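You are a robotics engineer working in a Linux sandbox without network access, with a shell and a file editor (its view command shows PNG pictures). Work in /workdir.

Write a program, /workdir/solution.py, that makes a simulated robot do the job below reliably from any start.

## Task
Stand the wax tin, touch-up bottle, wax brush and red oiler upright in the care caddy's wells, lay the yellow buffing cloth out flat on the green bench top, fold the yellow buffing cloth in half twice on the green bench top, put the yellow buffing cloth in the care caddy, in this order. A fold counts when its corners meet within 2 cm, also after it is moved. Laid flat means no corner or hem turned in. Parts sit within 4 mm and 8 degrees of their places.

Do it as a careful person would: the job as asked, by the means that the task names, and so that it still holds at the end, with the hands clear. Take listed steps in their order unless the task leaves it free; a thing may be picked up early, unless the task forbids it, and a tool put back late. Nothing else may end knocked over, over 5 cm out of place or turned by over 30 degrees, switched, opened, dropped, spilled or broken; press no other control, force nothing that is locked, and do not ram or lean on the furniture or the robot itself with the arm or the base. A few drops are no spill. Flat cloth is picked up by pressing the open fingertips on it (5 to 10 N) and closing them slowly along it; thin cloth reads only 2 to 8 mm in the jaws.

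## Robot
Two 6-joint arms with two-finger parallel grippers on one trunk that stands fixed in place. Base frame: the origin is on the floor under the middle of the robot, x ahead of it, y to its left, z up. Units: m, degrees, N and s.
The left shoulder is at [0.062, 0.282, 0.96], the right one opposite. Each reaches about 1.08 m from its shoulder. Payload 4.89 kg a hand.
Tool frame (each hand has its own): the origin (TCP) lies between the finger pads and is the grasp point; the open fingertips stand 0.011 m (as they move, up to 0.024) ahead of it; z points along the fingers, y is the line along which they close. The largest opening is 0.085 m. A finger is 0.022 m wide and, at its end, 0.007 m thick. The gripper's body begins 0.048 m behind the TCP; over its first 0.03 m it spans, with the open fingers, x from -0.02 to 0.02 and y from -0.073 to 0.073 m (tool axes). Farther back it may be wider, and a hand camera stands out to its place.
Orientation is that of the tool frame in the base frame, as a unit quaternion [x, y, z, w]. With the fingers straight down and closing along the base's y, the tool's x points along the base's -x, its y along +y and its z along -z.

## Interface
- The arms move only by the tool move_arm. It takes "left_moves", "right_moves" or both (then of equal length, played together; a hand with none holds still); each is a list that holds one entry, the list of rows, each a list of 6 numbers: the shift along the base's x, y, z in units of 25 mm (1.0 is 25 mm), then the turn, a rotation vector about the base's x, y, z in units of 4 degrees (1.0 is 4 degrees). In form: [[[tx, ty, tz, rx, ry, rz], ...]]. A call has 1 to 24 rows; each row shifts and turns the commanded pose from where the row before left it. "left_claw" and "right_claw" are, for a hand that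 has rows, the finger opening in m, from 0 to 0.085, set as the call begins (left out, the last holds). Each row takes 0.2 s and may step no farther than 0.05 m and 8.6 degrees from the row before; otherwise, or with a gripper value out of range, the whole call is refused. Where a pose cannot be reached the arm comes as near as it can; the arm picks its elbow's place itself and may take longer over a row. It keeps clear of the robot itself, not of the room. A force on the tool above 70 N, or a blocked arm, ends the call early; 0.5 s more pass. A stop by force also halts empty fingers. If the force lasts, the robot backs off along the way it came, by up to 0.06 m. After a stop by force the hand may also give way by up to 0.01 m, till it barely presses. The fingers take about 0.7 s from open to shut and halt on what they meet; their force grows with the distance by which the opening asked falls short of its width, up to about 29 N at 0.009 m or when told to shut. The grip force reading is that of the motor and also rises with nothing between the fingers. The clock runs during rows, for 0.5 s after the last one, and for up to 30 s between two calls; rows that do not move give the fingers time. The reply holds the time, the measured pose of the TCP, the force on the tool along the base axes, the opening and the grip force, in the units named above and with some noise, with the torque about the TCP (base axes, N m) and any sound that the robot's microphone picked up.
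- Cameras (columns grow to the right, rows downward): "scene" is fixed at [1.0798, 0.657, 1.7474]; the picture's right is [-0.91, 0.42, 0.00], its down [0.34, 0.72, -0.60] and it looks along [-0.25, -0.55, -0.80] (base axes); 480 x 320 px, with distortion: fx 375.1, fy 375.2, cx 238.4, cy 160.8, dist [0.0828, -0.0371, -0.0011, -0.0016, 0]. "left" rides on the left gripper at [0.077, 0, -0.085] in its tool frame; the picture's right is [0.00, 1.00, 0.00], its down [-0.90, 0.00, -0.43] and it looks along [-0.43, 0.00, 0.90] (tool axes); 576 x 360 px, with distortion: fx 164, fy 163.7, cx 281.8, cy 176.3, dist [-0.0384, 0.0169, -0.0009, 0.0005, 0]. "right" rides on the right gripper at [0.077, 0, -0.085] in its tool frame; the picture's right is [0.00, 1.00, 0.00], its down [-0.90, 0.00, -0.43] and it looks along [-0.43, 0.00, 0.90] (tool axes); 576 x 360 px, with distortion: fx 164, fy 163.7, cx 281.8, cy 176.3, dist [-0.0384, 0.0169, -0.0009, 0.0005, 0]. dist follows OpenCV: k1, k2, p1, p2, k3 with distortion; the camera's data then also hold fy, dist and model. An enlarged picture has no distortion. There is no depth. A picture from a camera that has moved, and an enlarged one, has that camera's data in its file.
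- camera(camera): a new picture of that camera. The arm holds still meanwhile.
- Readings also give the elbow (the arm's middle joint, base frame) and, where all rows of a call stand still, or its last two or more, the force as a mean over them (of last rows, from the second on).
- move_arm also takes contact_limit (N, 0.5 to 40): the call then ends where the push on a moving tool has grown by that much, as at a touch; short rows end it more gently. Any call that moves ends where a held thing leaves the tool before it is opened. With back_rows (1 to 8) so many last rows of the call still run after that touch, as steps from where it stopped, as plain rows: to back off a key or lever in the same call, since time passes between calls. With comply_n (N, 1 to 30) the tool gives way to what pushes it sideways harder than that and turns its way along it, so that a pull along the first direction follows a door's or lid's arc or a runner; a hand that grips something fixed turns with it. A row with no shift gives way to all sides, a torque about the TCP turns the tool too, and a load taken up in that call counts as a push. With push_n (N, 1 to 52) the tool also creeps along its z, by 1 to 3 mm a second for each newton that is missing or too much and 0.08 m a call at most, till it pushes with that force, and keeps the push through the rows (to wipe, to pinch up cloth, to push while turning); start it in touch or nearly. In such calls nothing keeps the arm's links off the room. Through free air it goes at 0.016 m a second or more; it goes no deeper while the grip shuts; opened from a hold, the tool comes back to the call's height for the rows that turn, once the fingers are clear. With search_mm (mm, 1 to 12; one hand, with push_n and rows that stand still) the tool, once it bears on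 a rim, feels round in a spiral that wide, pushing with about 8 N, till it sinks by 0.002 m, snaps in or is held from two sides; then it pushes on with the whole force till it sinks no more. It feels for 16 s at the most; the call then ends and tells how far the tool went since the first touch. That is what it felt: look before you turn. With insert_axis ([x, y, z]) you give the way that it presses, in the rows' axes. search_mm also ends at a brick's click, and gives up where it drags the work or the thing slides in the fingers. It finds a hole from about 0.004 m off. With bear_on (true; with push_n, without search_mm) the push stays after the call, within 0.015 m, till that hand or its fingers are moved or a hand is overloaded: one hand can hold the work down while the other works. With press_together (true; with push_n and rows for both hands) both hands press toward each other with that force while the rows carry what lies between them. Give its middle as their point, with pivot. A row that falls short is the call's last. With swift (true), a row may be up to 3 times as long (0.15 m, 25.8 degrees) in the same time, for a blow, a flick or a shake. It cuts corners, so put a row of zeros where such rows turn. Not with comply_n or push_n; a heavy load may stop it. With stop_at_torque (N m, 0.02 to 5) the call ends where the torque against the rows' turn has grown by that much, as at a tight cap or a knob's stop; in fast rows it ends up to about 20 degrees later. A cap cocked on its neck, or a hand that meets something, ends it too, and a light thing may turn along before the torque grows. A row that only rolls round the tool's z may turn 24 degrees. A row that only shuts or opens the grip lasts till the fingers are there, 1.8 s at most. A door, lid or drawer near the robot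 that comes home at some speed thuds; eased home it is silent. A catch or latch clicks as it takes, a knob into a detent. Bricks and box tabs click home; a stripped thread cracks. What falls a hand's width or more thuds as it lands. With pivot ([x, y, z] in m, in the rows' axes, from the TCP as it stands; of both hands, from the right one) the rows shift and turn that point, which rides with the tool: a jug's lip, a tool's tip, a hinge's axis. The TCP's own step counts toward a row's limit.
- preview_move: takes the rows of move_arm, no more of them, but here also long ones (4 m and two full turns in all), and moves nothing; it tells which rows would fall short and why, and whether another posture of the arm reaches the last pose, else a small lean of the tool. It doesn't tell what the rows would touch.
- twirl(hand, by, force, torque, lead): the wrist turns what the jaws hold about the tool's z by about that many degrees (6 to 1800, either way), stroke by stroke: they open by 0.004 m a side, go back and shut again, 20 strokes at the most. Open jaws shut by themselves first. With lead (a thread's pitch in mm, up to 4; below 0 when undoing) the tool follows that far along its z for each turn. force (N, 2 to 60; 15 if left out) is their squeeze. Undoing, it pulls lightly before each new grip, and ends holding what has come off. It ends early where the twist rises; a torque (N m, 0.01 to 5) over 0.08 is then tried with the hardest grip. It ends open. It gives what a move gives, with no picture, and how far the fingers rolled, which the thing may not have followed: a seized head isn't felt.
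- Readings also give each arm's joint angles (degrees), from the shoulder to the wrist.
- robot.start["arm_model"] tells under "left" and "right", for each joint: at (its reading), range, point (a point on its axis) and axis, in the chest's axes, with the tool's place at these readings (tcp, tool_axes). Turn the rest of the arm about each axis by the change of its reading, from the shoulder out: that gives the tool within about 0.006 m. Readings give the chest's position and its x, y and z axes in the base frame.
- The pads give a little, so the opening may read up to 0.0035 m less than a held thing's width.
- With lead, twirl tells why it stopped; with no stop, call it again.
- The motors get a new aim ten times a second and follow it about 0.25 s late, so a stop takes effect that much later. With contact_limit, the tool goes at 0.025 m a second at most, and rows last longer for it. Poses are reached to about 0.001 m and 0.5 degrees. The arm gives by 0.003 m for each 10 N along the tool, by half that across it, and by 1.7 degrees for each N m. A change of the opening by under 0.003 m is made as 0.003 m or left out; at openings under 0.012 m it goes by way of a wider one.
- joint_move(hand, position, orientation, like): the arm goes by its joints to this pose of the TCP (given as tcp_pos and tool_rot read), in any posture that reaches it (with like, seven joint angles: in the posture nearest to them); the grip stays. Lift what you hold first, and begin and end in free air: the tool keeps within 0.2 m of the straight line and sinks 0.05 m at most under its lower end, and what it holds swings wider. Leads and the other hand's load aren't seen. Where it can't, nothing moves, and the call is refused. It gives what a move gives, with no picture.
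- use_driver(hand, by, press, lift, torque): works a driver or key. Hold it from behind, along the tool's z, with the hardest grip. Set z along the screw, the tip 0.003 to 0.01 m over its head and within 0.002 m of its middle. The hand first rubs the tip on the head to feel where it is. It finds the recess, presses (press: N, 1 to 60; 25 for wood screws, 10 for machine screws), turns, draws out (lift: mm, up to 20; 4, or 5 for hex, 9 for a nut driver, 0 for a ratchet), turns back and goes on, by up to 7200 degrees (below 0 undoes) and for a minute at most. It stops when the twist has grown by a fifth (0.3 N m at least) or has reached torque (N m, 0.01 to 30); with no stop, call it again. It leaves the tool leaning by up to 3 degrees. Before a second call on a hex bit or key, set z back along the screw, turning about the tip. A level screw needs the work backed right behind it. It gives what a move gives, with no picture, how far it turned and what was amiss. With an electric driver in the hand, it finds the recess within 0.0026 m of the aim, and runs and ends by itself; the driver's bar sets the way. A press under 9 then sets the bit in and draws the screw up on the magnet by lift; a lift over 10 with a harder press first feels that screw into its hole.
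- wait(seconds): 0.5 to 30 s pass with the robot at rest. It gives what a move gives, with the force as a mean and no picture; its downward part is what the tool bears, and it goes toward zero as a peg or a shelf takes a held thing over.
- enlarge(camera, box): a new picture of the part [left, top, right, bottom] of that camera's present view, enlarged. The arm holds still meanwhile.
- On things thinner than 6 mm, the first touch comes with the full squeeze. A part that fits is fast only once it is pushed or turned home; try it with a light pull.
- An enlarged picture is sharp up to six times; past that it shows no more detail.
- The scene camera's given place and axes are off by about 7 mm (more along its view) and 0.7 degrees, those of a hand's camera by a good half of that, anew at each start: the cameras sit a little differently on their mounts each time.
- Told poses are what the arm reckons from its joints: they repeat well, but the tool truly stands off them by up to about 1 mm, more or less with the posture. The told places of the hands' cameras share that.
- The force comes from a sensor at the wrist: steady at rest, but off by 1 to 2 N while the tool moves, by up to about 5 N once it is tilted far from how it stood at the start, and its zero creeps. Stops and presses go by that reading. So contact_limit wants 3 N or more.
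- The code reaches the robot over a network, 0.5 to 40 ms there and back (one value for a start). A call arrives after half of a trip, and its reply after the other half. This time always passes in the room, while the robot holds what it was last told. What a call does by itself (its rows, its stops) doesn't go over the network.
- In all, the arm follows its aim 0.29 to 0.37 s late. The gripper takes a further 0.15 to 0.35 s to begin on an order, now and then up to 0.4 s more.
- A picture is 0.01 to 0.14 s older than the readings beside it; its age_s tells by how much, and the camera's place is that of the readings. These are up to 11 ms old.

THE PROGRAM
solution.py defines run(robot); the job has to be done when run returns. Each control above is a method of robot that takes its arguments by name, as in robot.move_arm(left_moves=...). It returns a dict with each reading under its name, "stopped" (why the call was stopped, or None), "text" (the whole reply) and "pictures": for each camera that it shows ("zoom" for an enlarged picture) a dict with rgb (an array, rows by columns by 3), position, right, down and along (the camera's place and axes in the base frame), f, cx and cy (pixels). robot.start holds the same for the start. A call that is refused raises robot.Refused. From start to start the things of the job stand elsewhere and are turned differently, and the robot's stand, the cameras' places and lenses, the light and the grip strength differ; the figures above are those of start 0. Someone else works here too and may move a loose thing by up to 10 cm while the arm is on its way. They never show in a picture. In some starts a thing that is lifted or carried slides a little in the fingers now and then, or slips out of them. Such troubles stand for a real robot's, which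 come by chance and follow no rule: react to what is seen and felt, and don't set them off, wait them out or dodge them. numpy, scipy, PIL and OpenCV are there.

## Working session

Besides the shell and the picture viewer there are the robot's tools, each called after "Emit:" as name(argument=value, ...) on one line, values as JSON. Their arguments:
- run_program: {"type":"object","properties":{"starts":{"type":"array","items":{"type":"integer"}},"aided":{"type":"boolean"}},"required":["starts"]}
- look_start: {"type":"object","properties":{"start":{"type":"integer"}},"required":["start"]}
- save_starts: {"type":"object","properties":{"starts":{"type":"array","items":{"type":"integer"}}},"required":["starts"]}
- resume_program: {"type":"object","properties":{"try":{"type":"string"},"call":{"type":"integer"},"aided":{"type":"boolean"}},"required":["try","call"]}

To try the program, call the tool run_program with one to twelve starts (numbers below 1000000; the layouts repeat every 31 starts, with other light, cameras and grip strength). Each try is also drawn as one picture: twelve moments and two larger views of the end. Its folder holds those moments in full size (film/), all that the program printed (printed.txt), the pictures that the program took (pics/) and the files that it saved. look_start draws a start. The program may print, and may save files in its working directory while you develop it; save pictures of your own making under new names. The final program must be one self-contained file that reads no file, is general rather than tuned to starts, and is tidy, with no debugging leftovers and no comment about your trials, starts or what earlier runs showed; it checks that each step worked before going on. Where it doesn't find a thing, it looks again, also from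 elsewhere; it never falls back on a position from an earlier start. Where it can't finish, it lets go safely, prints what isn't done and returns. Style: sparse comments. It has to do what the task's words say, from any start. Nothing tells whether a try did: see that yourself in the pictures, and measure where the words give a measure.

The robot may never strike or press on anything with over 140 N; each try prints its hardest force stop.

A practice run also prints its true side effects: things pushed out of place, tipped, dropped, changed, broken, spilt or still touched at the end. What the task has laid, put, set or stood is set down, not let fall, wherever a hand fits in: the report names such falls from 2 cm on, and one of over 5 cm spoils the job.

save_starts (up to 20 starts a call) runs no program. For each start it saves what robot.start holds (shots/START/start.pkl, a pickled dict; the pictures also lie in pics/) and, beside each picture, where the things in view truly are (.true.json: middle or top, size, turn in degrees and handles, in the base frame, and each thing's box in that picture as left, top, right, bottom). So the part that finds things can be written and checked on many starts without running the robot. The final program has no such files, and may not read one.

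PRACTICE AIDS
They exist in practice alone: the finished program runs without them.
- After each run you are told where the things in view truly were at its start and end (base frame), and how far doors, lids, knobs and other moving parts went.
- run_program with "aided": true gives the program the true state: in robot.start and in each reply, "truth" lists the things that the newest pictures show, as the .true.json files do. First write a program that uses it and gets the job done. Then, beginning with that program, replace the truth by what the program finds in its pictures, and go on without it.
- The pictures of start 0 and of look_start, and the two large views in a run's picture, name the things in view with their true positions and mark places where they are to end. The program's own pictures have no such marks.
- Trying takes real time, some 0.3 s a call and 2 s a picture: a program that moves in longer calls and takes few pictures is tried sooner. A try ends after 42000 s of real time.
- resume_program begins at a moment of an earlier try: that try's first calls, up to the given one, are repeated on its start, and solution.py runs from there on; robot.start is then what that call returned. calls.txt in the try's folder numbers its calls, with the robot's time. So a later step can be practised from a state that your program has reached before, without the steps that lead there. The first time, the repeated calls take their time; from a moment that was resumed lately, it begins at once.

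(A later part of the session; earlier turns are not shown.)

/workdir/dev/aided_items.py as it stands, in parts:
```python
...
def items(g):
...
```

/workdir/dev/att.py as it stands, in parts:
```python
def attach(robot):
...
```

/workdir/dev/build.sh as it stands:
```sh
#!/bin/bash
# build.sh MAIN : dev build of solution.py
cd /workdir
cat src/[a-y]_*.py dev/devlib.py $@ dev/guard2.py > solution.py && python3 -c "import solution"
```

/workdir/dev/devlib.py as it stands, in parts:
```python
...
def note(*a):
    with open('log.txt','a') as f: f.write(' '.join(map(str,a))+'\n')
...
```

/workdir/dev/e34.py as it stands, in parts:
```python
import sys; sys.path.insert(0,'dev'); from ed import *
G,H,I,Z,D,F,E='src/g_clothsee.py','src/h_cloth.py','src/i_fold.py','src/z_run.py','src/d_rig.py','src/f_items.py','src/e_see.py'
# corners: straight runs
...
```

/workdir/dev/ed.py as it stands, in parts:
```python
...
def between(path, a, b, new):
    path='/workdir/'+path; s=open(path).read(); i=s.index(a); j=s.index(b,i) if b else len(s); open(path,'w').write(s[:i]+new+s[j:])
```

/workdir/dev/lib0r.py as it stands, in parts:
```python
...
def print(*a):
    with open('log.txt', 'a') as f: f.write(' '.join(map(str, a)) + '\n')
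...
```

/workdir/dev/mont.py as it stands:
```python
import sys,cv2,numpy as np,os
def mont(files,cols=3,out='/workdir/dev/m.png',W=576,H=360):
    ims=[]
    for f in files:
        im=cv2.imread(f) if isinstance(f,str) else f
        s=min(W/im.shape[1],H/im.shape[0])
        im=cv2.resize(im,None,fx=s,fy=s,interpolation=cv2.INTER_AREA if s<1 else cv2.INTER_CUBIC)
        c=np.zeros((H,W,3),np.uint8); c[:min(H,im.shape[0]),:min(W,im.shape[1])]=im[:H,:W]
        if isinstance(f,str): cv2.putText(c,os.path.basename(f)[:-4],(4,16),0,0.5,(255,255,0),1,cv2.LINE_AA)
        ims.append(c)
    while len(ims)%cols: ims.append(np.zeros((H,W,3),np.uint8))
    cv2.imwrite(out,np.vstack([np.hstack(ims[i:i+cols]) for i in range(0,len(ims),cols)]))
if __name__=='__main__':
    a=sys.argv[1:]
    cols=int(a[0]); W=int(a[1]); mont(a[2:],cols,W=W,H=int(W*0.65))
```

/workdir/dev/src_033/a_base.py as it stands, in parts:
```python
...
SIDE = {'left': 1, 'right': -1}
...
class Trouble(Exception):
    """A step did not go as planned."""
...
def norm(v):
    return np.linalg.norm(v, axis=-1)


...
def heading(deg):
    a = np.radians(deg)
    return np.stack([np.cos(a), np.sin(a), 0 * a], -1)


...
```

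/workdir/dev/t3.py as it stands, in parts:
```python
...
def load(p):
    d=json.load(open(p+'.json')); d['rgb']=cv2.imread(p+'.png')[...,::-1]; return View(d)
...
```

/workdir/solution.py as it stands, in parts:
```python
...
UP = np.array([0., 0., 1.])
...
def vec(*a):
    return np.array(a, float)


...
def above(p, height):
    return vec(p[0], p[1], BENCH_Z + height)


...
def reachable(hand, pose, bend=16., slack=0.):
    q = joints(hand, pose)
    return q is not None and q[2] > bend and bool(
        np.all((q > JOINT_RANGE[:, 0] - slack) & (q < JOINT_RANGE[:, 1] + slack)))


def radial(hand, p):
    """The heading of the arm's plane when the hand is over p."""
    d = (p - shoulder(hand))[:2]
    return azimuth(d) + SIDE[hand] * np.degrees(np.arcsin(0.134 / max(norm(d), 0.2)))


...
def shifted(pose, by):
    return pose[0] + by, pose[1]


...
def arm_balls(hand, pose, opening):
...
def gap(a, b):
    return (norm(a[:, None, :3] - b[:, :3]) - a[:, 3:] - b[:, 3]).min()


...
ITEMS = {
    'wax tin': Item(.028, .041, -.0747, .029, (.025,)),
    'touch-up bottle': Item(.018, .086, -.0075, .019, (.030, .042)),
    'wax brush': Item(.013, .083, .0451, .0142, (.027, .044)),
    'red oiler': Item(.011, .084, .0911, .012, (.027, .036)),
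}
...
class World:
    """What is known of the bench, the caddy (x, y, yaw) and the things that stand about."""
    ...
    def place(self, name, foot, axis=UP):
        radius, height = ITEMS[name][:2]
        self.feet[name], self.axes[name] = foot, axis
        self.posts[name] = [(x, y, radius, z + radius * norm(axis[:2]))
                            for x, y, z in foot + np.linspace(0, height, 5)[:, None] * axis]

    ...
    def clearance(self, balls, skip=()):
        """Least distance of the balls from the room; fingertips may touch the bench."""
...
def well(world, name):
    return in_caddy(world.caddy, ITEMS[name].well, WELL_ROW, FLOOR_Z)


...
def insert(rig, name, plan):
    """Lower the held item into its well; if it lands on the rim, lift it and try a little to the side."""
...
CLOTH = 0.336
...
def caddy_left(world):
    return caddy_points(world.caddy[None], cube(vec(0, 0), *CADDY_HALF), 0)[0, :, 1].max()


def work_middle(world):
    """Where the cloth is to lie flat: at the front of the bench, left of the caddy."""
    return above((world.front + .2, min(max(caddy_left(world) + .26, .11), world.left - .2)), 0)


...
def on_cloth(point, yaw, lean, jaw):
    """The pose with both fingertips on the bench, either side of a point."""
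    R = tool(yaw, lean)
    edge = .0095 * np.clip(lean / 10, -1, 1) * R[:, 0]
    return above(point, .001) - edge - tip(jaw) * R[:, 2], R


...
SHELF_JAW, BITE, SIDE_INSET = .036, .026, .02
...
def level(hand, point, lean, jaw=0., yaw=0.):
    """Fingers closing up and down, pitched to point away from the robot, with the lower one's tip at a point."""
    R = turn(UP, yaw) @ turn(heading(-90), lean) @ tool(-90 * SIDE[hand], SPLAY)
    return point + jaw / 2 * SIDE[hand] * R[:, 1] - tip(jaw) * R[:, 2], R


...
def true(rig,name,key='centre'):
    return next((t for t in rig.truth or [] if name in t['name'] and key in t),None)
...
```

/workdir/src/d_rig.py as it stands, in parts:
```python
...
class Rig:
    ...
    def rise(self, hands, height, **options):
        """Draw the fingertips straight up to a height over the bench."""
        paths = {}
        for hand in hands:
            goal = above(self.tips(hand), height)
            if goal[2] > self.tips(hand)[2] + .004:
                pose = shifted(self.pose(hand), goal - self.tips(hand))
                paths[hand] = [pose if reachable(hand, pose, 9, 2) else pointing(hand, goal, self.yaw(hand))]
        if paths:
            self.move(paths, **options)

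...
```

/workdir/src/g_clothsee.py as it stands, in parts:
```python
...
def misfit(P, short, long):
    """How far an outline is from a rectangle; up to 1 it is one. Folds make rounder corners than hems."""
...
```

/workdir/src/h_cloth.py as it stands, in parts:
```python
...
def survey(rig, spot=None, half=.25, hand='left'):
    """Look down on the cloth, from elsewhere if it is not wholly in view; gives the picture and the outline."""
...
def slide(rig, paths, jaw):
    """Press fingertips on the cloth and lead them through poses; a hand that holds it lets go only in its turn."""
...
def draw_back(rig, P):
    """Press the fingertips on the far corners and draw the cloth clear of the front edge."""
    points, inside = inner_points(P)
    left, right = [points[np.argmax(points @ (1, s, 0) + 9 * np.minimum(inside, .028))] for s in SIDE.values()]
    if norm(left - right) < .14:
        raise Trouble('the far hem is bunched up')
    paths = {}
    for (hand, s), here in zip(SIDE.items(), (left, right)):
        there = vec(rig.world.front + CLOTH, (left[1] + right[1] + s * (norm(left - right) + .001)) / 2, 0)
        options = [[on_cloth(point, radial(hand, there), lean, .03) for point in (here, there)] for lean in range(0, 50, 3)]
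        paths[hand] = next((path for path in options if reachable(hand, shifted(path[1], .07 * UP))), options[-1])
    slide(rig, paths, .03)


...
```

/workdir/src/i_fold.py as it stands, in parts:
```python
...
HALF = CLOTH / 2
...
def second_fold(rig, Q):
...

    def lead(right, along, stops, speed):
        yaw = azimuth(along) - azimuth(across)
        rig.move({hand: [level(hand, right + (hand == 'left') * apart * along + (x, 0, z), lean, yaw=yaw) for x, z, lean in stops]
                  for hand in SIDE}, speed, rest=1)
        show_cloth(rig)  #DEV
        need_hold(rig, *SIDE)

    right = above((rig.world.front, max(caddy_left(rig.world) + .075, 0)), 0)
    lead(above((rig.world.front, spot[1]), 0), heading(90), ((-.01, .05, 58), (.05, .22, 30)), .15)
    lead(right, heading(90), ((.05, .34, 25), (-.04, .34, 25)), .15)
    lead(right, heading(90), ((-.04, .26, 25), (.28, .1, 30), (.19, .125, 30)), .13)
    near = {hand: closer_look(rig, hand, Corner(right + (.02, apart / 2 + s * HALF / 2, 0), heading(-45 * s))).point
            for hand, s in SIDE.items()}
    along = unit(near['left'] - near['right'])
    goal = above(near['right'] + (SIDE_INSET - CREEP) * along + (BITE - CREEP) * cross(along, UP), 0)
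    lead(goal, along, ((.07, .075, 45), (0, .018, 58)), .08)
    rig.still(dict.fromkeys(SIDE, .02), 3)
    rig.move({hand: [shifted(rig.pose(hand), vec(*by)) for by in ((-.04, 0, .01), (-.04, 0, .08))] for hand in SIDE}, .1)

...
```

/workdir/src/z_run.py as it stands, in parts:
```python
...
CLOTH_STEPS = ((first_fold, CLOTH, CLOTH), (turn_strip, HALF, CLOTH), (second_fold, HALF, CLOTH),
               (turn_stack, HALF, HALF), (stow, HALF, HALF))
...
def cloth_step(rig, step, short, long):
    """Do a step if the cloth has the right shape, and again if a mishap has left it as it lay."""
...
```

```bash
cd /workdir && cat > dev/t35.py <<'EOF'
import sys,json,glob,pickle; sys.path.insert(0,'/workdir')
from solution import *
def world(L):
    T=json.load(open(glob.glob(f'shots/{L}/pics/*scene.true.json')[0])); T=T if isinstance(T,list) else T.get('things',T)
    b=next(t for t in T if 'bench' in t['name'] and 'top' in t)['top']; c=next((t for t in T if 'caddy' in t['name'] and 'centre' in t),None)
    if c is None: return None
    W=World(); W.front,W.back,W.right,W.left=b[0]-.325,b[0]+.325,b[1]-.52,b[1]+.52; W.caddy=vec(*c['centre'][:2],c['yaw'])
    for n in ITEMS: W.place(n,well(W,n))
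    return W
if __name__=='__main__':
  for L in range(31):
    W=world(L)
    if not W: continue
    cl=caddy_left(W); ym=max(cl+.14,.04); yl=ym-.041+.126-.005
    edge=above((W.front-.004,yl),-.002)
    lean=next((l for l in range(84,50,-2) if reachable('left',level('left',edge,l,SHELF_JAW),slack=-2)),50)
    g=gap(arm_balls('left',level('left',edge,lean,SHELF_JAW),SHELF_JAW),arm_balls('right',level('right',edge-(0,.121,0),84,SHELF_JAW),.004))
    M=work_middle(W); there=vec(W.front+CLOTH,M[1]-.14,0); here=there-(.13,0,0); out=[]
    for tw in (0,30,-30,150,-150):
        sg=1 if abs(tw)<90 else -1
        for l in range(0,60,3):
            path=[on_cloth(p,radial('right',there)+tw,sg*l,.03) for p in (here,there)]
            if reachable('right',shifted(path[1],.07*UP)) and reachable('right',path[0]): out.append('%d:%d/%d'%(tw,l,1000*min(W.clearance(arm_balls('right',p,.03)) for p in path))); break
    print(L,'cl %.2f yl %.2f lean %d gap %.3f'%(cl,yl,lean,g),*out, reachable('right',level('right',above((W.front+.28,ym-.041),.1),30,yaw=9)))
EOF
python3 dev/t35.py
```

```text
0 cl -0.08 yl 0.14 lean 74 gap 0.022 0:21/21 30:21/21 -30:24/21 150:24/21 -150:21/21 True
1 cl -0.06 yl 0.16 lean 72 gap 0.024 0:24/21 30:24/21 -30:30/21 150:30/21 -150:24/21 True
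2 cl -0.13 yl 0.12 lean 80 gap 0.020 0:27/21 30:27/21 -30:33/21 150:33/21 -150:27/21 True
3 cl -0.06 yl 0.16 lean 72 gap 0.024 0:21/21 30:24/21 -30:27/21 150:27/21 -150:24/21 True
4 cl -0.11 yl 0.12 lean 76 gap 0.021 0:18/21 30:18/21 -30:21/21 150:21/21 -150:18/21 True
5 cl -0.07 yl 0.15 lean 72 gap 0.024 0:21/21 30:21/21 -30:27/21 150:27/21 -150:21/21 True
6 cl -0.05 yl 0.17 lean 70 gap 0.025 0:21/21 30:24/21 -30:27/21 150:27/21 -150:24/21 True
7 cl -0.18 yl 0.12 lean 76 gap 0.021 0:12/21 30:15/21 -30:15/21 150:15/21 -150:15/21 True
8 cl -0.20 yl 0.12 lean 76 gap 0.021 0:12/21 30:15/21 -30:15/21 150:15/21 -150:15/21 True
9 cl -0.03 yl 0.19 lean 68 gap 0.027 0:21/21 30:24/21 -30:27/21 150:27/21 -150:24/21 True
10 cl -0.18 yl 0.12 lean 76 gap 0.021 0:12/21 30:15/21 -30:15/21 150:15/21 -150:15/21 True
11 cl -0.13 yl 0.12 lean 76 gap 0.021 0:15/21 30:15/21 -30:18/21 150:18/21 -150:15/21 True
12 cl -0.16 yl 0.12 lean 76 gap 0.021 0:12/21 30:15/21 -30:15/21 150:15/21 -150:15/21 True
13 cl -0.01 yl 0.21 lean 68 gap 0.027 0:21/21 30:24/21 -30:27/21 150:27/21 -150:24/21 True
14 cl -0.18 yl 0.12 lean 76 gap 0.021 0:12/21 30:15/21 -30:15/21 150:15/21 -150:15/21 True
15 cl -0.24 yl 0.12 lean 76 gap 0.021 0:12/21 30:15/21 -30:15/21 150:15/21 -150:15/21 True
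16 cl -0.26 yl 0.12 lean 76 gap 0.021 0:12/21 30:15/21 -30:15/21 150:15/21 -150:15/21 True
17 cl -0.14 yl 0.12 lean 76 gap 0.021 0:15/21 30:15/21 -30:18/21 150:18/21 -150:15/21 True
18 cl -0.21 yl 0.12 lean 76 gap 0.021 0:12/21 30:15/21 -30:15/21 150:15/21 -150:15/21 True
19 cl -0.18 yl 0.12 lean 76 gap 0.021 0:12/21 30:15/21 -30:15/21 150:15/21 -150:15/21 True
20 cl -0.03 yl 0.19 lean 68 gap 0.027 0:27/21 30:27/21 -30:33/21 150:33/21 -150:27/21 True
21 cl -0.19 yl 0.12 lean 76 gap 0.021 0:12/21 30:15/21 -30:15/21 150:15/21 -150:15/21 True
22 cl -0.21 yl 0.12 lean 76 gap 0.021 0:12/21 30:15/21 -30:15/21 150:15/21 -150:15/21 True
23 cl -0.23 yl 0.12 lean 76 gap 0.021 0:12/21 30:15/21 -30:15/21 150:15/21 -150:15/21 True
24 cl -0.03 yl 0.19 lean 68 gap 0.027 0:21/21 30:24/21 -30:27/21 150:27/21 -150:24/21 True
25 cl -0.04 yl 0.18 lean 70 gap 0.025 0:24/21 30:27/21 -30:30/21 150:30/21 -150:27/21 True
26 cl -0.05 yl 0.17 lean 70 gap 0.025 0:21/21 30:24/21 -30:27/21 150:27/21 -150:24/21 True
27 cl -0.21 yl 0.12 lean 76 gap 0.021 0:12/21 30:15/21 -30:15/21 150:15/21 -150:15/21 True
28 cl -0.05 yl 0.17 lean 70 gap 0.025 0:21/21 30:24/21 -30:27/21 150:27/21 -150:24/21 True
29 cl -0.11 yl 0.12 lean 80 gap 0.020 0:27/21 30:30/21 -30:36/21 150:36/21 -150:30/21 True
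30 cl -0.15 yl 0.12 lean 76 gap 0.021 0:12/21 30:15/21 -30:15/21 150:15/21 -150:15/21 True
```

```bash
cd /workdir && grep -h -B4 "right arm would touch" runs/033_*/log.txt | cut -c1-200 | head -24
```

```text
   cloth [[803, -15, 7], [842, 303, 12], [551, 361, 5], [549, 44, -42]] 0.89 top 20 t=318/804
   cloth [[803, -16, 7], [832, 306, 12], [587, 345, -83], [542, 37, -41]] 0.81 top 18 t=326/839
   on bench 0.69
   slide {'left': (np.float64(1.1), 0.9, 0), 'right': (np.float64(0.2), 1.2, 18)}
TROUBLE the right arm would touch something at [0.84 0.01 0.76]
```

```bash
cd /workdir && cat > dev/e35.py <<'EOF'
import sys; sys.path.insert(0,'dev'); from ed import *
G,H,I,Z,D,F,E='src/g_clothsee.py','src/h_cloth.py','src/i_fold.py','src/z_run.py','src/d_rig.py','src/f_items.py','src/e_see.py'
between(H,"    paths = {}\n    for (hand, s), here","    slide(rig, paths, .03)",'''    paths, middle = {}, max((left[1] + right[1]) / 2, caddy_left(rig.world) + CLOTH / 2 + .015)
    for (hand, s), here in zip(SIDE.items(), (left, right)):
        there = vec(rig.world.front + CLOTH, middle + s * (norm(left - right) + .001) / 2, 0)
        options = ([on_cloth(point - (0, s * inward, 0), radial(hand, there), lean, .03) for point in np.linspace(here, there, 4)]
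                   for inward in (0, .02, .04, .06) for lean in range(0, 50, 3))
        paths[hand] = next((path for path in options if reachable(hand, shifted(path[-1], .07 * UP))
                            and min(rig.world.clearance(arm_balls(hand, pose, .03)) for pose in path) > .006), None)
        if not paths[hand]:
            raise Trouble(f'the {hand} hand cannot draw the cloth back')
''')
sub(I,"""    right = above((rig.world.front, max(caddy_left(rig.world) + .075, 0)), 0)
    lead(above((rig.world.front, spot[1]), 0), heading(90), ((-.01, .05, 58), (.05, .22, 30)), .15)
    lead(right, heading(90), ((.05, .34, 25), (-.04, .34, 25)), .15)
""","""    right = above((rig.world.front, spot[1]), 0)
    lead(right, heading(90), ((-.01, .05, 58), (.05, .22, 30), (.05, .34, 25), (-.04, .34, 25)), .15)
""")
EOF
python3 dev/e35.py; cat dev/guard2.py; cat > dev/x14.py <<'EOF'

def run(robot):
    rig=attach(robot); rig.world.posts['cloth']=[]
    for step,short,long in CLOTH_STEPS[FROM:TO]:
        cloth_step(rig,step,short,long)
    P=survey(rig)[1]; note('STEP end',rig.n); misfit(P,HALF,HALF)
FROM,TO=0,3
EOF
bash dev/build.sh src/z_run.py; bash dev/sm3.sh mk4.py 0 13 29 9; bash dev/cl.sh 033 141 148 144 | grep FLAT | cut -c1-260; bash dev/build.sh dev/att.py src/z_run.py dev/x14.py
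```

```text
_run=run
def run(robot):
    try: _run(robot)
    except Exception:
        import traceback; note('CRASH',traceback.format_exc())
    note('real %.0f'%(time.time()-_T0))
0 sim 346.39999999999185     fold {'left': ([0.79, 0.33], 90, 0), 'right': ([0.79, 0.03], 90, 0)}    tray way 135 (213) lean 35 STOWED 246 
13 sim 370.09999999999104     fold {'left': ([0.8, 0.35], 90, 0), 'right': ([0.8, 0.05], 90, 0)}    tray way 45 (176) lean 35 STOWED 265 
29 sim 371.099999999991     fold {'left': ([0.84, 0.3], 90, 0), 'right': ([0.84, -0.0], 90, 2)}    tray way -45 (218) lean 35 STOWED 265 
9 sim 371.69999999999095     fold {'left': ([0.79, 0.34], 90, 0), 'right': ([0.79, 0.04], 90, 0)}    tray way 135 (172) lean 35 STOWED 265 
 FLAT o1.0 >first_f@311  [334 333 339 340] b4 s6 a1.002 l5/r4 >turn_st@328 2,4 gap5 >second_@342 2,4 g2.3 g0.0 !cloth is not in left hand >second_@368 5,6 !cloth does not lie as it should 
 FLAT o0.99 >first_f@558  [336 335 333 336] b4 s12 a.995 l3/r2 >turn_st@575 3,10 gap4 >second_@589 3,7 g2.7 g2.3 >turn_st@627 13 gap17 >stow@635 12 g4.4 in tray -13 misfit 0.5 STOWED 14 real 2791 
 FLAT o1.0 >first_f@317  [335 334 338 337] b4 s3 a1.000 l4/r3 >turn_st@334 7,9 gap2 >second_@348 6,9 g2.9 g0.0 !cloth is not in left hand >second_@374 6,7 !cloth does not lie as it should 
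 FLAT o1.0 >first_f@789  [337 340 334 336] b3 s3 a1.003 l3/r4 >turn_st@806 2,3 gap3 >second_@820 2,2 g2.9 g1.9 >turn_st@858 8 gap12 >stow@866 7 g4.3 in tray -16 misfit 1.7 STOWED 9 real 4022 
 FLAT o1.0 >first_f@342  [331 333 336 339] b4 s7 a.990 l3/r3 >turn_st@359 7,9 gap8 >second_@373 8,9 g2.7 g3.6 >turn_st@411 12 gap9 >stow@419 11 g4.4 in tray -13 misfit 2.4 STOWED 14 real 1595 
```

Emit:
resume_program(try="033_start141", call=311, aided=true)

```text
start 141: the program ran to its end; ended at 610 s after 75 calls; force stops 0; side effects: none; picture: runs/034_start141/film.png
truly, at the start (base frame, m): care caddy middle [0.89, -0.252, 0.753], turned -89.0 degrees; small wax tin middle [0.648, -0.071, 0.76], turned -40.0 degrees; touch-up bottle middle [0.825, -0.062, 0.783], turned -91.0 degrees; wax brush middle [0.746, -0.075, 0.782], turned -94.0 degrees; red oiler middle [0.685, 0.309, 0.782], turned -77.0 degrees; yellow buffing cloth middle [0.904, 0.138, 0.762], its own corners [[0.872, 0.146, 0.741], [0.926, 0.048, 0.741], [0.868, 0.121, 0.756], [0.864, 0.209, 0.746]], 17% lying open; green bench top top [0.92, -0.125, 0.74], turned -90.0 degrees; care caddy top [0.852, -0.253, 0.746], turned -89.0 degrees; model drawer middle [0.704, 0.545, 0.765], turned -93.0 degrees
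truly, at the end (base frame, m): care caddy middle [0.89, -0.252, 0.753], turned -89.0 degrees; small wax tin middle [0.998, -0.174, 0.766], turned -43.0 degrees; touch-up bottle middle [0.999, -0.242, 0.789], turned -53.0 degrees; wax brush middle [1.0, -0.295, 0.788], turned -62.0 degrees; red oiler middle [1.001, -0.34, 0.788], turned -71.0 degrees; yellow buffing cloth middle [0.692, 0.048, 0.744], its own corners [[0.616, -0.039, 0.744], [0.623, -0.037, 0.741], [0.621, -0.035, 0.742], [0.615, -0.038, 0.743]], 27% lying open; green bench top top [0.92, -0.125, 0.74], turned -90.0 degrees; care caddy top [0.852, -0.253, 0.746], turned -89.0 degrees
```

```bash
cd /workdir && cut -c1-170 runs/034_start141/log.txt; ls runs/034_start141; python3 dev/mont.py 2 500 runs/034_start141/v*level.jpg
```

```text
mount left [ 1.1 -0.1  2.3  0.   0.  -2.6] 0.16
mount right [-4.4  1.3 -7.4  0.   0.  -0.9] 0.2
ITEMS DONE [0.795     0.1226008 0.74     ] [-0.23 -0.15  4.26] [-0.29 -0.14  4.53]
   cloth [[619, 299, 1], [617, -37, 2], [954, -39, 6], [957, 291, 7]] 1.0 top 7 t=492/1297
STEP first_fold 6
   shape [333. 333. 338. 339.] blunt 4 skew 5 area 0.999
   fold {'left': ([0.78, 0.28], -90, 0), 'right': ([0.78, -0.02], 90, 0)}
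   pinch left 0.0053 lean 0 right 0.0044 lean 0
   cloth [[523, 249, 39], [509, -82, 40], [525, -88, 38], [530, 243, 38]] 0.07 top 206 t=515/1363
   cloth [[634, 249, 2], [641, -85, 3], [644, -87, 1], [637, 247, 1]] 0.52 top 10 t=531/1402
STEP turn_strip 24
   shape [341. 169. 336. 170.] blunt 5 skew 1 area 0.504
   gap 3 [170. 341. 169. 336.]
   slide {'left': (np.float64(2.3), 0.8, 20), 'right': (np.float64(0.0), 1.6, 12)}
   slid {'left': [-1.2, 0.3, 4.5], 'right': [-1.1, -0.6, 8.4]}
   cloth [[609, -13, 3], [936, -68, 4], [939, -66, 1], [611, -11, 1]] 0.52 top 8 t=558/1466
STEP second_fold 38
   shape [341. 168. 336. 171.] blunt 3 skew 1 area 0.507
   skew 9.1
   slide {'left': (np.float64(2.1), 2.6, 0)}
   slid {'left': [1.7, 0.8, 3.4]}
   cloth [[564, -13, 2], [896, -63, 4], [899, -61, 1], [567, -11, 0]] 0.52 top 6 t=572/1488
   level grip 0.0023
   cloth [[547, -17, 18], [880, -67, 4], [883, -64, 1], [550, -16, 17]] 0.52 top 18 t=582/1536
   level grip 0.0023
   cloth [[547, -15, 364], [579, -15, 31], [564, -14, 29], [546, -14, 363]] 0.06 top 364 t=589/1579
   cloth [[774, -14, 148], [623, -37, 1], [621, -36, 5], [773, -13, 147]] 0.3 top 148 t=594/1612
   corner left [0.61  0.131] az -42 angle 91 flaw 0.7 true 2 off [  11. -167.    3.]
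   corner right [ 0.618 -0.036] az 43 angle 90 flaw 1.2 true 2 off [ 3. -0.  3.]
   cloth [[620, -37, 33], [623, -37, 1], [621, -35, 5], [621, -36, 32]] 0.25 top 33 t=598/1638
   cloth [[616, -39, 4], [623, -37, 1], [621, -35, 2], [615, -38, 3]] 0.27 top 16 t=610/1661
STEP end 71
   shape [174. 172. 171. 172.] blunt 5 skew 7 area 0.263
real 1661
calls.txt
film
film.png
log.txt
pics
printed.txt
solution.py
v01_survey.jpg
v02_survey.jpg
v03_survey.jpg
v04_level.jpg
v05_level.jpg
v06_left.jpg
v07_right.jpg
v08_survey.jpg
```

View /workdir/dev/m.png

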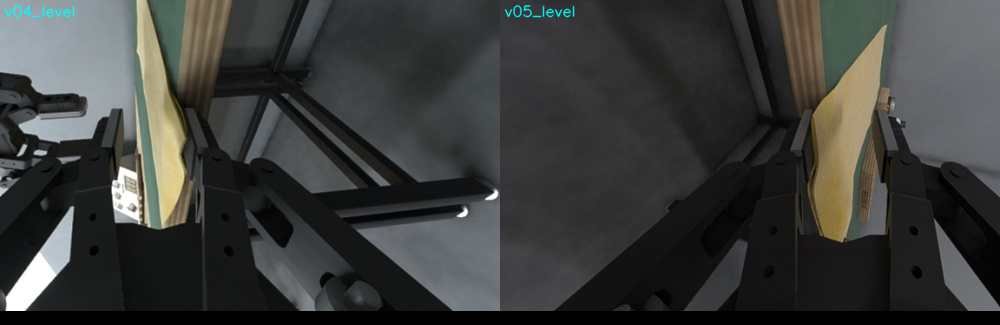

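```bash
cd /workdir && bash dev/build.sh src/z_run.py
```

```text
(no output)
```

Emit:
run_program(starts=[155,157,159,160,165,166,167,168,169,170,171,173], aided=true)

```text
start 155: the program ran to its end; ended at 763 s after 463 calls; force stops 0; side effects: none; picture: runs/035_start155/film.png
truly, at the start (base frame, m): care caddy middle [0.886, -0.219, 0.753], turned 78.0 degrees; small wax tin middle [0.764, -0.012, 0.76], turned 125.0 degrees; touch-up bottle middle [0.763, 0.406, 0.783], turned -152.0 degrees; wax brush middle [0.685, 0.385, 0.782], turned -161.0 degrees; red oiler middle [0.689, 0.136, 0.782], turned -166.0 degrees; yellow buffing cloth middle [0.849, 0.241, 0.761], its own corners [[0.796, 0.24, 0.741], [0.845, 0.138, 0.742], [0.79, 0.226, 0.768], [0.847, 0.356, 0.741]], 17% lying open; green bench top top [0.92, -0.025, 0.74], turned -90.0 degrees; care caddy top [0.923, -0.227, 0.746], turned 78.0 degrees; model drawer middle [0.704, 0.645, 0.765], turned -93.0 degrees; bed slat middle [0.89, 0.588, 0.753], turned -90.0 degrees; bed slat middle [0.89, 0.629, 0.753], turned -90.0 degrees
truly, at the end (base frame, m): care caddy middle [0.886, -0.219, 0.753], turned 78.0 degrees; small wax tin middle [0.763, -0.271, 0.766], turned 116.0 degrees; touch-up bottle middle [0.777, -0.205, 0.789], turned 169.0 degrees; wax brush middle [0.788, -0.153, 0.788], turned 65.0 degrees; red oiler middle [0.797, -0.108, 0.788], turned -135.0 degrees; yellow buffing cloth middle [0.913, -0.23, 0.749], its own corners [[0.819, -0.293, 0.748], [0.824, -0.294, 0.751], [0.825, -0.295, 0.752], [0.82, -0.296, 0.747]], 26% lying open; green bench top top [0.92, -0.025, 0.74], turned -90.0 degrees; care caddy top [0.923, -0.227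, 0.746], turned 78.0 degrees; model drawer middle [0.704, 0.645, 0.765], turned -93.0 degrees

start 157: the program ran to its end; ended at 609 s after 397 calls; force stops 0; side effects: none; picture: runs/035_start157/film.png
truly, at the start (base frame, m): care caddy middle [0.898, -0.289, 0.753], turned -176.0 degrees; small wax tin middle [0.77, 0.172, 0.76], turned -16.0 degrees; touch-up bottle middle [0.805, 0.313, 0.783], turned 62.0 degrees; wax brush middle [0.696, 0.331, 0.782], turned 71.0 degrees; red oiler middle [0.745, 0.038, 0.782], turned -161.0 degrees; yellow buffing cloth middle [0.931, 0.253, 0.764], its own corners [[0.882, 0.244, 0.741], [0.97, 0.16, 0.741], [0.882, 0.232, 0.783], [0.891, 0.342, 0.741]], 15% lying open; green bench top top [0.97, -0.075, 0.74], turned -90.0 degrees; care caddy top [0.895, -0.251, 0.746], turned -176.0 degrees; model drawer middle [0.754, 0.595, 0.765], turned -93.0 degrees
truly, at the end (base frame, m): care caddy middle [0.898, -0.289, 0.753], turned -176.0 degrees; small wax tin middle [0.982, -0.394, 0.766], turned -44.0 degrees; touch-up bottle middle [0.914, -0.398, 0.789], turned 7.0 degrees; wax brush middle [0.861, -0.402, 0.788], turned 31.0 degrees; red oiler middle [0.815, -0.405, 0.788], turned -163.0 degrees; yellow buffing cloth middle [0.887, -0.246, 0.755], its own corners [[0.807, -0.173, 0.756], [0.811, -0.179, 0.75], [0.805, -0.177, 0.747], [0.81, -0.176, 0.76]], 23% lying open; green bench top top [0.97, -0.075, 0.74], turned -90.0 degrees; care caddy top [0.895, -0.251, 0.746], turned -176.0 degrees; model drawer middle [0.754, 0.595, 0.765], turned -93.0 degrees; model drawer middle [0.754, 0.725, 0.765], turned -88.0 degrees

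start 159: the program ran to its end; ended at 586 s after 354 calls; force stops 0; side effects: none; picture: runs/035_start159/film.png
truly, at the start (base frame, m): care caddy middle [0.907, -0.239, 0.753], turned 84.0 degrees; small wax tin middle [0.866, 0.034, 0.76], turned -78.0 degrees; touch-up bottle middle [0.736, 0.057, 0.783], turned -45.0 degrees; wax brush middle [0.808, -0.069, 0.782], turned -64.0 degrees; red oiler middle [0.703, 0.127, 0.782], turned -77.0 degrees; yellow buffing cloth middle [0.917, 0.206, 0.766], its own corners [[0.867, 0.201, 0.741], [0.934, 0.109, 0.741], [0.868, 0.174, 0.769], [0.877, 0.253, 0.741]], 16% lying open; green bench top top [0.92, -0.125, 0.74], turned -90.0 degrees; care caddy top [0.944, -0.243, 0.746], turned 84.0 degrees
truly, at the end (base frame, m): care caddy middle [0.907, -0.239, 0.753], turned 84.0 degrees; small wax tin middle [0.79, -0.3, 0.766], turned -80.0 degrees; touch-up bottle middle [0.797, -0.236, 0.789], turned -47.0 degrees; wax brush middle [0.801, -0.182, 0.788], turned -32.0 degrees; red oiler middle [0.806, -0.136, 0.788], turned -47.0 degrees; yellow buffing cloth middle [0.936, -0.244, 0.75], its own corners [[0.851, -0.313, 0.752], [0.846, -0.315, 0.747], [0.847, -0.312, 0.749], [0.849, -0.313, 0.75]], 26% lying open; green bench top top [0.92, -0.125, 0.74], turned -90.0 degrees; care caddy top [0.944, -0.243, 0.746], turned 84.0 degrees; model drawer middle [0.704, 0.545, 0.765], turned -93.0 degrees; model drawer middle [0.704, 0.675, 0.765], turned -88.0 degrees

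start 160: the program ran to its end; ended at 1443 s after 850 calls; force stops 0; side effects: none; picture: runs/035_start160/film.png
truly, at the start (base frame, m): care caddy middle [0.835, -0.256, 0.753], turned 152.0 degrees; small wax tin middle [0.703, 0.012, 0.76], turned -43.0 degrees; touch-up bottle middle [0.707, 0.132, 0.783], turned -105.0 degrees; wax brush middle [0.822, -0.011, 0.782], turned -139.0 degrees; red oiler middle [0.649, 0.114, 0.782], turned -96.0 degrees; yellow buffing cloth middle [0.925, 0.228, 0.765], its own corners [[0.864, 0.237, 0.741], [0.91, 0.132, 0.741], [0.86, 0.193, 0.768], [0.96, 0.331, 0.741]], 16% lying open; green bench top top [0.92, -0.125, 0.74], turned -90.0 degrees; care caddy top [0.853, -0.223, 0.746], turned 152.0 degrees
truly, at the end (base frame, m): care caddy middle [0.835, -0.256, 0.753], turned 152.0 degrees; small wax tin middle [0.85, -0.388, 0.766], turned -44.0 degrees; touch-up bottle middle [0.79, -0.358, 0.789], turned -107.0 degrees; wax brush middle [0.744, -0.333, 0.788], turned -141.0 degrees; red oiler middle [0.703, -0.312, 0.788], turned -101.0 degrees; yellow buffing cloth middle [0.847, -0.223, 0.754], its own corners [[0.739, -0.254, 0.75], [0.749, -0.255, 0.758], [0.743, -0.253, 0.758], [0.744, -0.256, 0.756]], 24% lying open; green bench top top [0.92, -0.125, 0.74], turned -90.0 degrees; care caddy top [0.853, -0.223, 0.746], turned 152.0 degrees; model drawer middle [0.704, 0.545, 0.765], turned -93.0 degrees; model drawer middle [0.704, 0.675, 0.765], turned -88.0 degrees

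start 165: the program ran to its end; ended at 1045 s after 644 calls; force stops 0; side effects: none; picture: runs/035_start165/film.png
truly, at the start (base frame, m): care caddy middle [0.831, -0.372, 0.753], turned -36.0 degrees; small wax tin middle [0.846, 0.018, 0.76], turned -49.0 degrees; touch-up bottle middle [0.757, 0.028, 0.783], turned -37.0 degrees; wax brush middle [0.759, 0.363, 0.782], turned -8.0 degrees; red oiler middle [0.767, 0.174, 0.782], turned -37.0 degrees; yellow buffing cloth middle [0.907, 0.193, 0.765], its own corners [[0.851, 0.197, 0.741], [0.902, 0.104, 0.741], [0.864, 0.191, 0.786], [0.911, 0.332, 0.745]], 17% lying open; green bench top top [0.92, -0.125, 0.74], turned -90.0 degrees; care caddy top [0.808, -0.402, 0.746], turned -36.0 degrees; model drawer middle [0.704, 0.545, 0.765], turned -93.0 degrees
truly, at the end (base frame, m): care caddy middle [0.831, -0.372, 0.753], turned -36.0 degrees; small wax tin middle [0.835, -0.239, 0.766], turned -56.0 degrees; touch-up bottle middle [0.89, -0.279, 0.789], turned -51.0 degrees; wax brush middle [0.933, -0.31, 0.788], turned -12.0 degrees; red oiler middle [0.97, -0.337, 0.788], turned -64.0 degrees; yellow buffing cloth middle [0.802, -0.401, 0.752], its own corners [[0.699, -0.425, 0.753], [0.687, -0.419, 0.747], [0.689, -0.418, 0.749], [0.698, -0.424, 0.75]], 25% lying open; green bench top top [0.92, -0.125, 0.74], turned -90.0 degrees; care caddy top [0.809, -0.403, 0.746], turned -36.0 degrees; model drawer middle [0.704, 0.545, 0.765], turned -93.0 degrees; model drawer middle [0.704, 0.675, 0.765], turned -88.0 degrees

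start 166: the program ran to its end; ended at 1701 s after 997 calls; force stops 0; side effects: ck cloth is still touched; picture: runs/035_start166/film.png
truly, at the start (base frame, m): care caddy middle [0.868, -0.242, 0.753], turned 89.0 degrees; small wax tin middle [0.826, -0.013, 0.76], turned -117.0 degrees; touch-up bottle middle [0.738, 0.192, 0.783], turned 128.0 degrees; wax brush middle [0.691, -0.019, 0.782], turned -140.0 degrees; red oiler middle [0.652, 0.28, 0.782], turned -151.0 degrees; yellow buffing cloth middle [0.895, 0.303, 0.762], its own corners [[0.836, 0.298, 0.741], [0.887, 0.195, 0.741], [0.844, 0.275, 0.769], [0.878, 0.447, 0.741]], 17% lying open; green bench top top [0.92, -0.075, 0.74], turned -90.0 degrees; care caddy top [0.906, -0.242, 0.746], turned 89.0 degrees
truly, at the end (base frame, m): care caddy middle [0.868, -0.242, 0.753], turned 89.0 degrees; small wax tin middle [0.757, -0.315, 0.766], turned -119.0 degrees; touch-up bottle middle [0.759, -0.248, 0.789], turned 157.0 degrees; wax brush middle [0.76, -0.195, 0.788], turned -64.0 degrees; red oiler middle [0.76, -0.149, 0.788], turned -122.0 degrees; yellow buffing cloth middle [0.549, 0.073, 0.925], its own corners [[0.54, 0.002, 1.091], [0.547, 0.001, 0.761], [0.559, -0.003, 0.757], [0.542, -0.001, 1.09]], 4% lying open; green bench top top [0.92, -0.075, 0.74], turned -90.0 degrees; care caddy top [0.906, -0.242, 0.746], turned 89.0 degrees

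start 167: the program ran to its end; ended at 425 s after 253 calls; force stops 0; side effects: none; picture: runs/035_start167/film.png
truly, at the start (base frame, m): care caddy middle [0.832, -0.276, 0.753], turned 90.0 degrees; small wax tin middle [0.759, 0.349, 0.76], turned 11.0 degrees; touch-up bottle middle [0.695, 0.1, 0.783], turned 85.0 degrees; wax brush middle [0.646, 0.299, 0.782], turned -101.0 degrees; red oiler middle [0.856, 0.054, 0.782], turned -167.0 degrees; yellow buffing cloth middle [0.909, 0.189, 0.762], its own corners [[0.855, 0.174, 0.741], [0.949, 0.091, 0.741], [0.87, 0.139, 0.778], [0.866, 0.309, 0.741]], 18% lying open; green bench top top [0.92, -0.125, 0.74], turned -90.0 degrees; care caddy top [0.87, -0.276, 0.746], turned 90.0 degrees; model drawer middle [0.704, 0.545, 0.765], turned -93.0 degrees; bed slat middle [0.89, 0.488, 0.753], turned -90.0 degrees; bed slat middle [0.89, 0.529, 0.753], turned -90.0 degrees; bed slat middle [0.89, 0.57, 0.753], turned -90.0 degrees; slat rest middle [0.89, 0.59, 0.745], turned -90.0 degrees; bed slat middle [0.89, 0.611, 0.753], turned -90.0 degrees; model drawer middle [0.704, 0.675, 0.765], turned -88.0 degrees; bed slat middle [0.89, 0.652, 0.753], turned -90.0 degrees
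truly, at the end (base frame, m): care caddy middle [0.832, -0.276, 0.753], turned 90.0 degrees; small wax tin middle [0.722, -0.35, 0.767], turned -26.0 degrees; touch-up bottle middle [0.722, -0.285, 0.789], turned 125.0 degrees; wax brush middle [0.863, 0.115, 0.753], turned 29.0 degrees; red oiler middle [0.856, 0.054, 0.782], turned -168.0 degrees; yellow buffing cloth middle [0.909, 0.189, 0.762], its own corners [[0.856, 0.174, 0.741], [0.949, 0.091, 0.741], [0.871, 0.14, 0.777], [0.866, 0.309, 0.741]], 17% lying open; green bench top top [0.92, -0.125, 0.74], turned -90.0 degrees; care caddy top [0.87, -0.276, 0.746], turned 90.0 degrees; model drawer middle [0.704, 0.545, 0.765], turned -93.0 degrees; model drawer middle [0.704, 0.675, 0.765], turned -88.0 degrees
Stopped because the wax brush is not in its well. Not done: standing the wax brush in its well; standing the red oiler in its well; folding the cloth and putting it in the caddy.

start 168: the program ran to its end; ended at 1701 s after 992 calls; force stops 0; side effects: ck cloth is still touched; picture: runs/035_start168/film.png
truly, at the start (base frame, m): care caddy middle [0.817, -0.195, 0.753], turned 131.0 degrees; small wax tin middle [0.734, 0.127, 0.76], turned -34.0 degrees; touch-up bottle middle [0.721, 0.038, 0.783], turned -175.0 degrees; wax brush middle [0.851, 0.054, 0.782], turned 114.0 degrees; red oiler middle [0.763, 0.254, 0.782], turned 47.0 degrees; yellow buffing cloth middle [0.91, 0.214, 0.763], its own corners [[0.853, 0.205, 0.741], [0.927, 0.114, 0.744], [0.871, 0.175, 0.781], [0.887, 0.33, 0.742]], 17% lying open; green bench top top [0.92, -0.125, 0.74], turned -90.0 degrees; care caddy top [0.846, -0.17, 0.746], turned 131.0 degrees; model drawer middle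 [0.704, 0.545, 0.765], turned -93.0 degrees; bed slat middle [0.89, 0.488, 0.753], turned -90.0 degrees; bed slat middle [0.89, 0.529, 0.753], turned -90.0 degrees; bed slat middle [0.89, 0.57, 0.753], turned -90.0 degrees; slat rest middle [0.89, 0.59, 0.745], turned -90.0 degrees
truly, at the end (base frame, m): care caddy middle [0.817, -0.195, 0.753], turned 131.0 degrees; small wax tin middle [0.782, -0.324, 0.766], turned -66.0 degrees; touch-up bottle middle [0.739, -0.272, 0.789], turned -176.0 degrees; wax brush middle [0.704, -0.233, 0.788], turned 107.0 degrees; red oiler middle [0.674, -0.198, 0.788], turned -2.0 degrees; yellow buffing cloth middle [0.974, 0.214, 0.958], its own corners [[0.986, 0.064, 0.789], [0.955, 0.048, 1.081], [0.955, 0.356, 1.091], [1.022, 0.357, 0.817]], 13% lying open; green bench top top [0.92, -0.125, 0.74], turned -90.0 degrees; care caddy top [0.846, -0.17, 0.746], turned 131.0 degrees; bed slat middle [0.89, 0.488, 0.753], turned -90.0 degrees; bed slat middle [0.89, 0.529, 0.753], turned -90.0 degrees; bed slat middle [0.89, 0.57, 0.753], turned -90.0 degrees

start 169: the program ran to its end; ended at 1118 s after 671 calls; force stops 0; side effects: none; picture: runs/035_start169/film.png
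truly, at the start (base frame, m): care caddy middle [0.832, -0.354, 0.753], turned -119.0 degrees; small wax tin middle [0.792, -0.115, 0.76], turned -56.0 degrees; touch-up bottle middle [0.699, -0.078, 0.783], turned -128.0 degrees; wax brush middle [0.782, 0.05, 0.782], turned 86.0 degrees; red oiler middle [0.786, 0.26, 0.782], turned 74.0 degrees; yellow buffing cloth middle [0.918, 0.18, 0.764], its own corners [[0.876, 0.187, 0.741], [0.917, 0.08, 0.741], [0.866, 0.148, 0.766], [0.898, 0.266, 0.744]], 15% lying open; green bench top top [0.92, -0.125, 0.74], turned -90.0 degrees; care caddy top [0.799, -0.336, 0.746], turned -119.0 degrees; model drawer middle [0.704, 0.545, 0.765], turned -93.0 degrees
truly, at the end (base frame, m): care caddy middle [0.832, -0.355, 0.753], turned -119.0 degrees; small wax tin middle [0.965, -0.344, 0.766], turned -63.0 degrees; touch-up bottle middle [0.931, -0.402, 0.789], turned -113.0 degrees; wax brush middle [0.906, -0.449, 0.788], turned 101.0 degrees; red oiler middle [0.882, -0.488, 0.788], turned 34.0 degrees; yellow buffing cloth middle [0.79, -0.336, 0.754], its own corners [[0.684, -0.362, 0.752], [0.687, -0.363, 0.749], [0.679, -0.366, 0.748], [0.693, -0.366, 0.753]], 25% lying open; green bench top top [0.92, -0.125, 0.74], turned -90.0 degrees; care caddy top [0.799, -0.336, 0.746], turned -119.0 degrees; model drawer middle [0.704, 0.545, 0.765], turned -93.0 degrees; model drawer middle [0.704, 0.675, 0.765], turned -88.0 degrees

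start 170: the program ran to its end; ended at 1701 s after 966 calls; force stops 0; side effects: ck cloth is still touched; picture: runs/035_start170/film.png
truly, at the start (base frame, m): care caddy middle [0.861, -0.429, 0.753], turned -37.0 degrees; small wax tin middle [0.86, -0.17, 0.76], turned 70.0 degrees; touch-up bottle middle [0.76, 0.156, 0.783], turned -45.0 degrees; wax brush middle [0.7, -0.121, 0.782], turned 146.0 degrees; red oiler middle [0.665, 0.299, 0.782], turned 167.0 degrees; yellow buffing cloth middle [0.936, 0.175, 0.765], its own corners [[0.895, 0.17, 0.741], [0.932, 0.072, 0.741], [0.884, 0.139, 0.762], [0.913, 0.256, 0.741]], 16% lying open; green bench top top [0.92, -0.125, 0.74], turned -90.0 degrees; care caddy top [0.838, -0.459, 0.746], turned -37.0 degrees
truly, at the end (base frame, m): care caddy middle [0.861, -0.429, 0.753], turned -37.0 degrees; small wax tin middle [0.867, -0.296, 0.766], turned 60.0 degrees; touch-up bottle middle [0.92, -0.337, 0.789], turned -59.0 degrees; wax brush middle [0.963, -0.369, 0.788], turned 137.0 degrees; red oiler middle [1.0, -0.397, 0.788], turned 99.0 degrees; yellow buffing cloth middle [0.759, -0.053, 1.026], its own corners [[0.734, -0.016, 1.223], [0.798, -0.086, 0.974], [0.792, -0.053, 0.812], [0.776, -0.032, 0.951]], 8% lying open; green bench top top [0.92, -0.125, 0.74], turned -90.0 degrees; care caddy top [0.838, -0.459, 0.746], turned -37.0 degrees

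start 171: the program ran to its end; ended at 881 s after 535 calls; force stops 0; side effects: none; picture: runs/035_start171/film.png
truly, at the start (base frame, m): care caddy middle [0.932, -0.419, 0.753], turned 113.0 degrees; small wax tin middle [0.698, -0.164, 0.76], turned -55.0 degrees; touch-up bottle middle [0.742, 0.36, 0.783], turned 56.0 degrees; wax brush middle [0.643, 0.26, 0.782], turned -170.0 degrees; red oiler middle [0.755, 0.22, 0.782], turned -10.0 degrees; yellow buffing cloth middle [0.889, 0.203, 0.766], its own corners [[0.824, 0.195, 0.741], [0.891, 0.103, 0.741], [0.843, 0.183, 0.771], [0.859, 0.304, 0.741]], 16% lying open; green bench top top [0.92, -0.125, 0.74], turned -90.0 degrees; care caddy top [0.967, -0.404, 0.746], turned 113.0 degrees; model drawer middle [0.704, 0.546, 0.765], turned -93.0 degrees
truly, at the end (base frame, m): care caddy middle [0.932, -0.419, 0.753], turned 113.0 degrees; small wax tin middle [0.86, -0.531, 0.766], turned -93.0 degrees; touch-up bottle middle [0.833, -0.467, 0.789], turned -58.0 degrees; wax brush middle [0.813, -0.42, 0.788], turned 179.0 degrees; red oiler middle [0.795, -0.378, 0.788], turned -61.0 degrees; yellow buffing cloth middle [0.96, -0.402, 0.752], its own corners [[0.857, -0.363, 0.749], [0.858, -0.359, 0.751], [0.858, -0.363, 0.752], [0.855, -0.364, 0.747]], 25% lying open; green bench top top [0.92, -0.125, 0.74], turned -90.0 degrees; care caddy top [0.967, -0.404, 0.746], turned 113.0 degrees; model drawer middle [0.704, 0.546, 0.765], turned -93.0 degrees; model drawer middle [0.704, 0.675, 0.765], turned -88.0 degrees

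start 173: the program ran to its end; ended at 658 s after 422 calls; force stops 0; side effects: none; picture: runs/035_start173/film.png
truly, at the start (base frame, m): care caddy middle [0.847, -0.395, 0.753], turned 133.0 degrees; small wax tin middle [0.88, -0.025, 0.76], turned 170.0 degrees; touch-up bottle middle [0.705, -0.035, 0.783], turned 72.0 degrees; wax brush middle [0.679, 0.321, 0.782], turned 65.0 degrees; red oiler middle [0.746, 0.161, 0.782], turned -6.0 degrees; yellow buffing cloth middle [0.823, 0.239, 0.763], its own corners [[0.752, 0.214, 0.741], [0.835, 0.15, 0.741], [0.823, 0.174, 0.778], [0.805, 0.37, 0.741]], 19% lying open; green bench top top [0.92, -0.125, 0.74], turned -90.0 degrees; care caddy top [0.875, -0.369, 0.746], turned 133.0 degrees; model drawer middle [0.704, 0.545, 0.765], turned -93.0 degrees; bed slat middle [0.89, 0.488, 0.753], turned -90.0 degrees; bed slat middle [0.89, 0.529, 0.753], turned -90.0 degrees
truly, at the end (base frame, m): care caddy middle [0.847, -0.395, 0.753], turned 133.0 degrees; small wax tin middle [0.818, -0.527, 0.766], turned 165.0 degrees; touch-up bottle middle [0.772, -0.477, 0.789], turned 46.0 degrees; wax brush middle [0.736, -0.439, 0.788], turned -1.0 degrees; red oiler middle [0.704, -0.404, 0.788], turned -69.0 degrees; yellow buffing cloth middle [0.869, -0.364, 0.752], its own corners [[0.756, -0.363, 0.749], [0.76, -0.362, 0.75], [0.761, -0.365, 0.751], [0.755, -0.364, 0.747]], 25% lying open; green bench top top [0.92, -0.125, 0.74], turned -90.0 degrees; care caddy top [0.875, -0.369, 0.746], turned 133.0 degrees; model drawer middle [0.704, 0.545, 0.765], turned -93.0 degrees; model drawer middle [0.704, 0.675, 0.765], turned -88.0 degrees
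```

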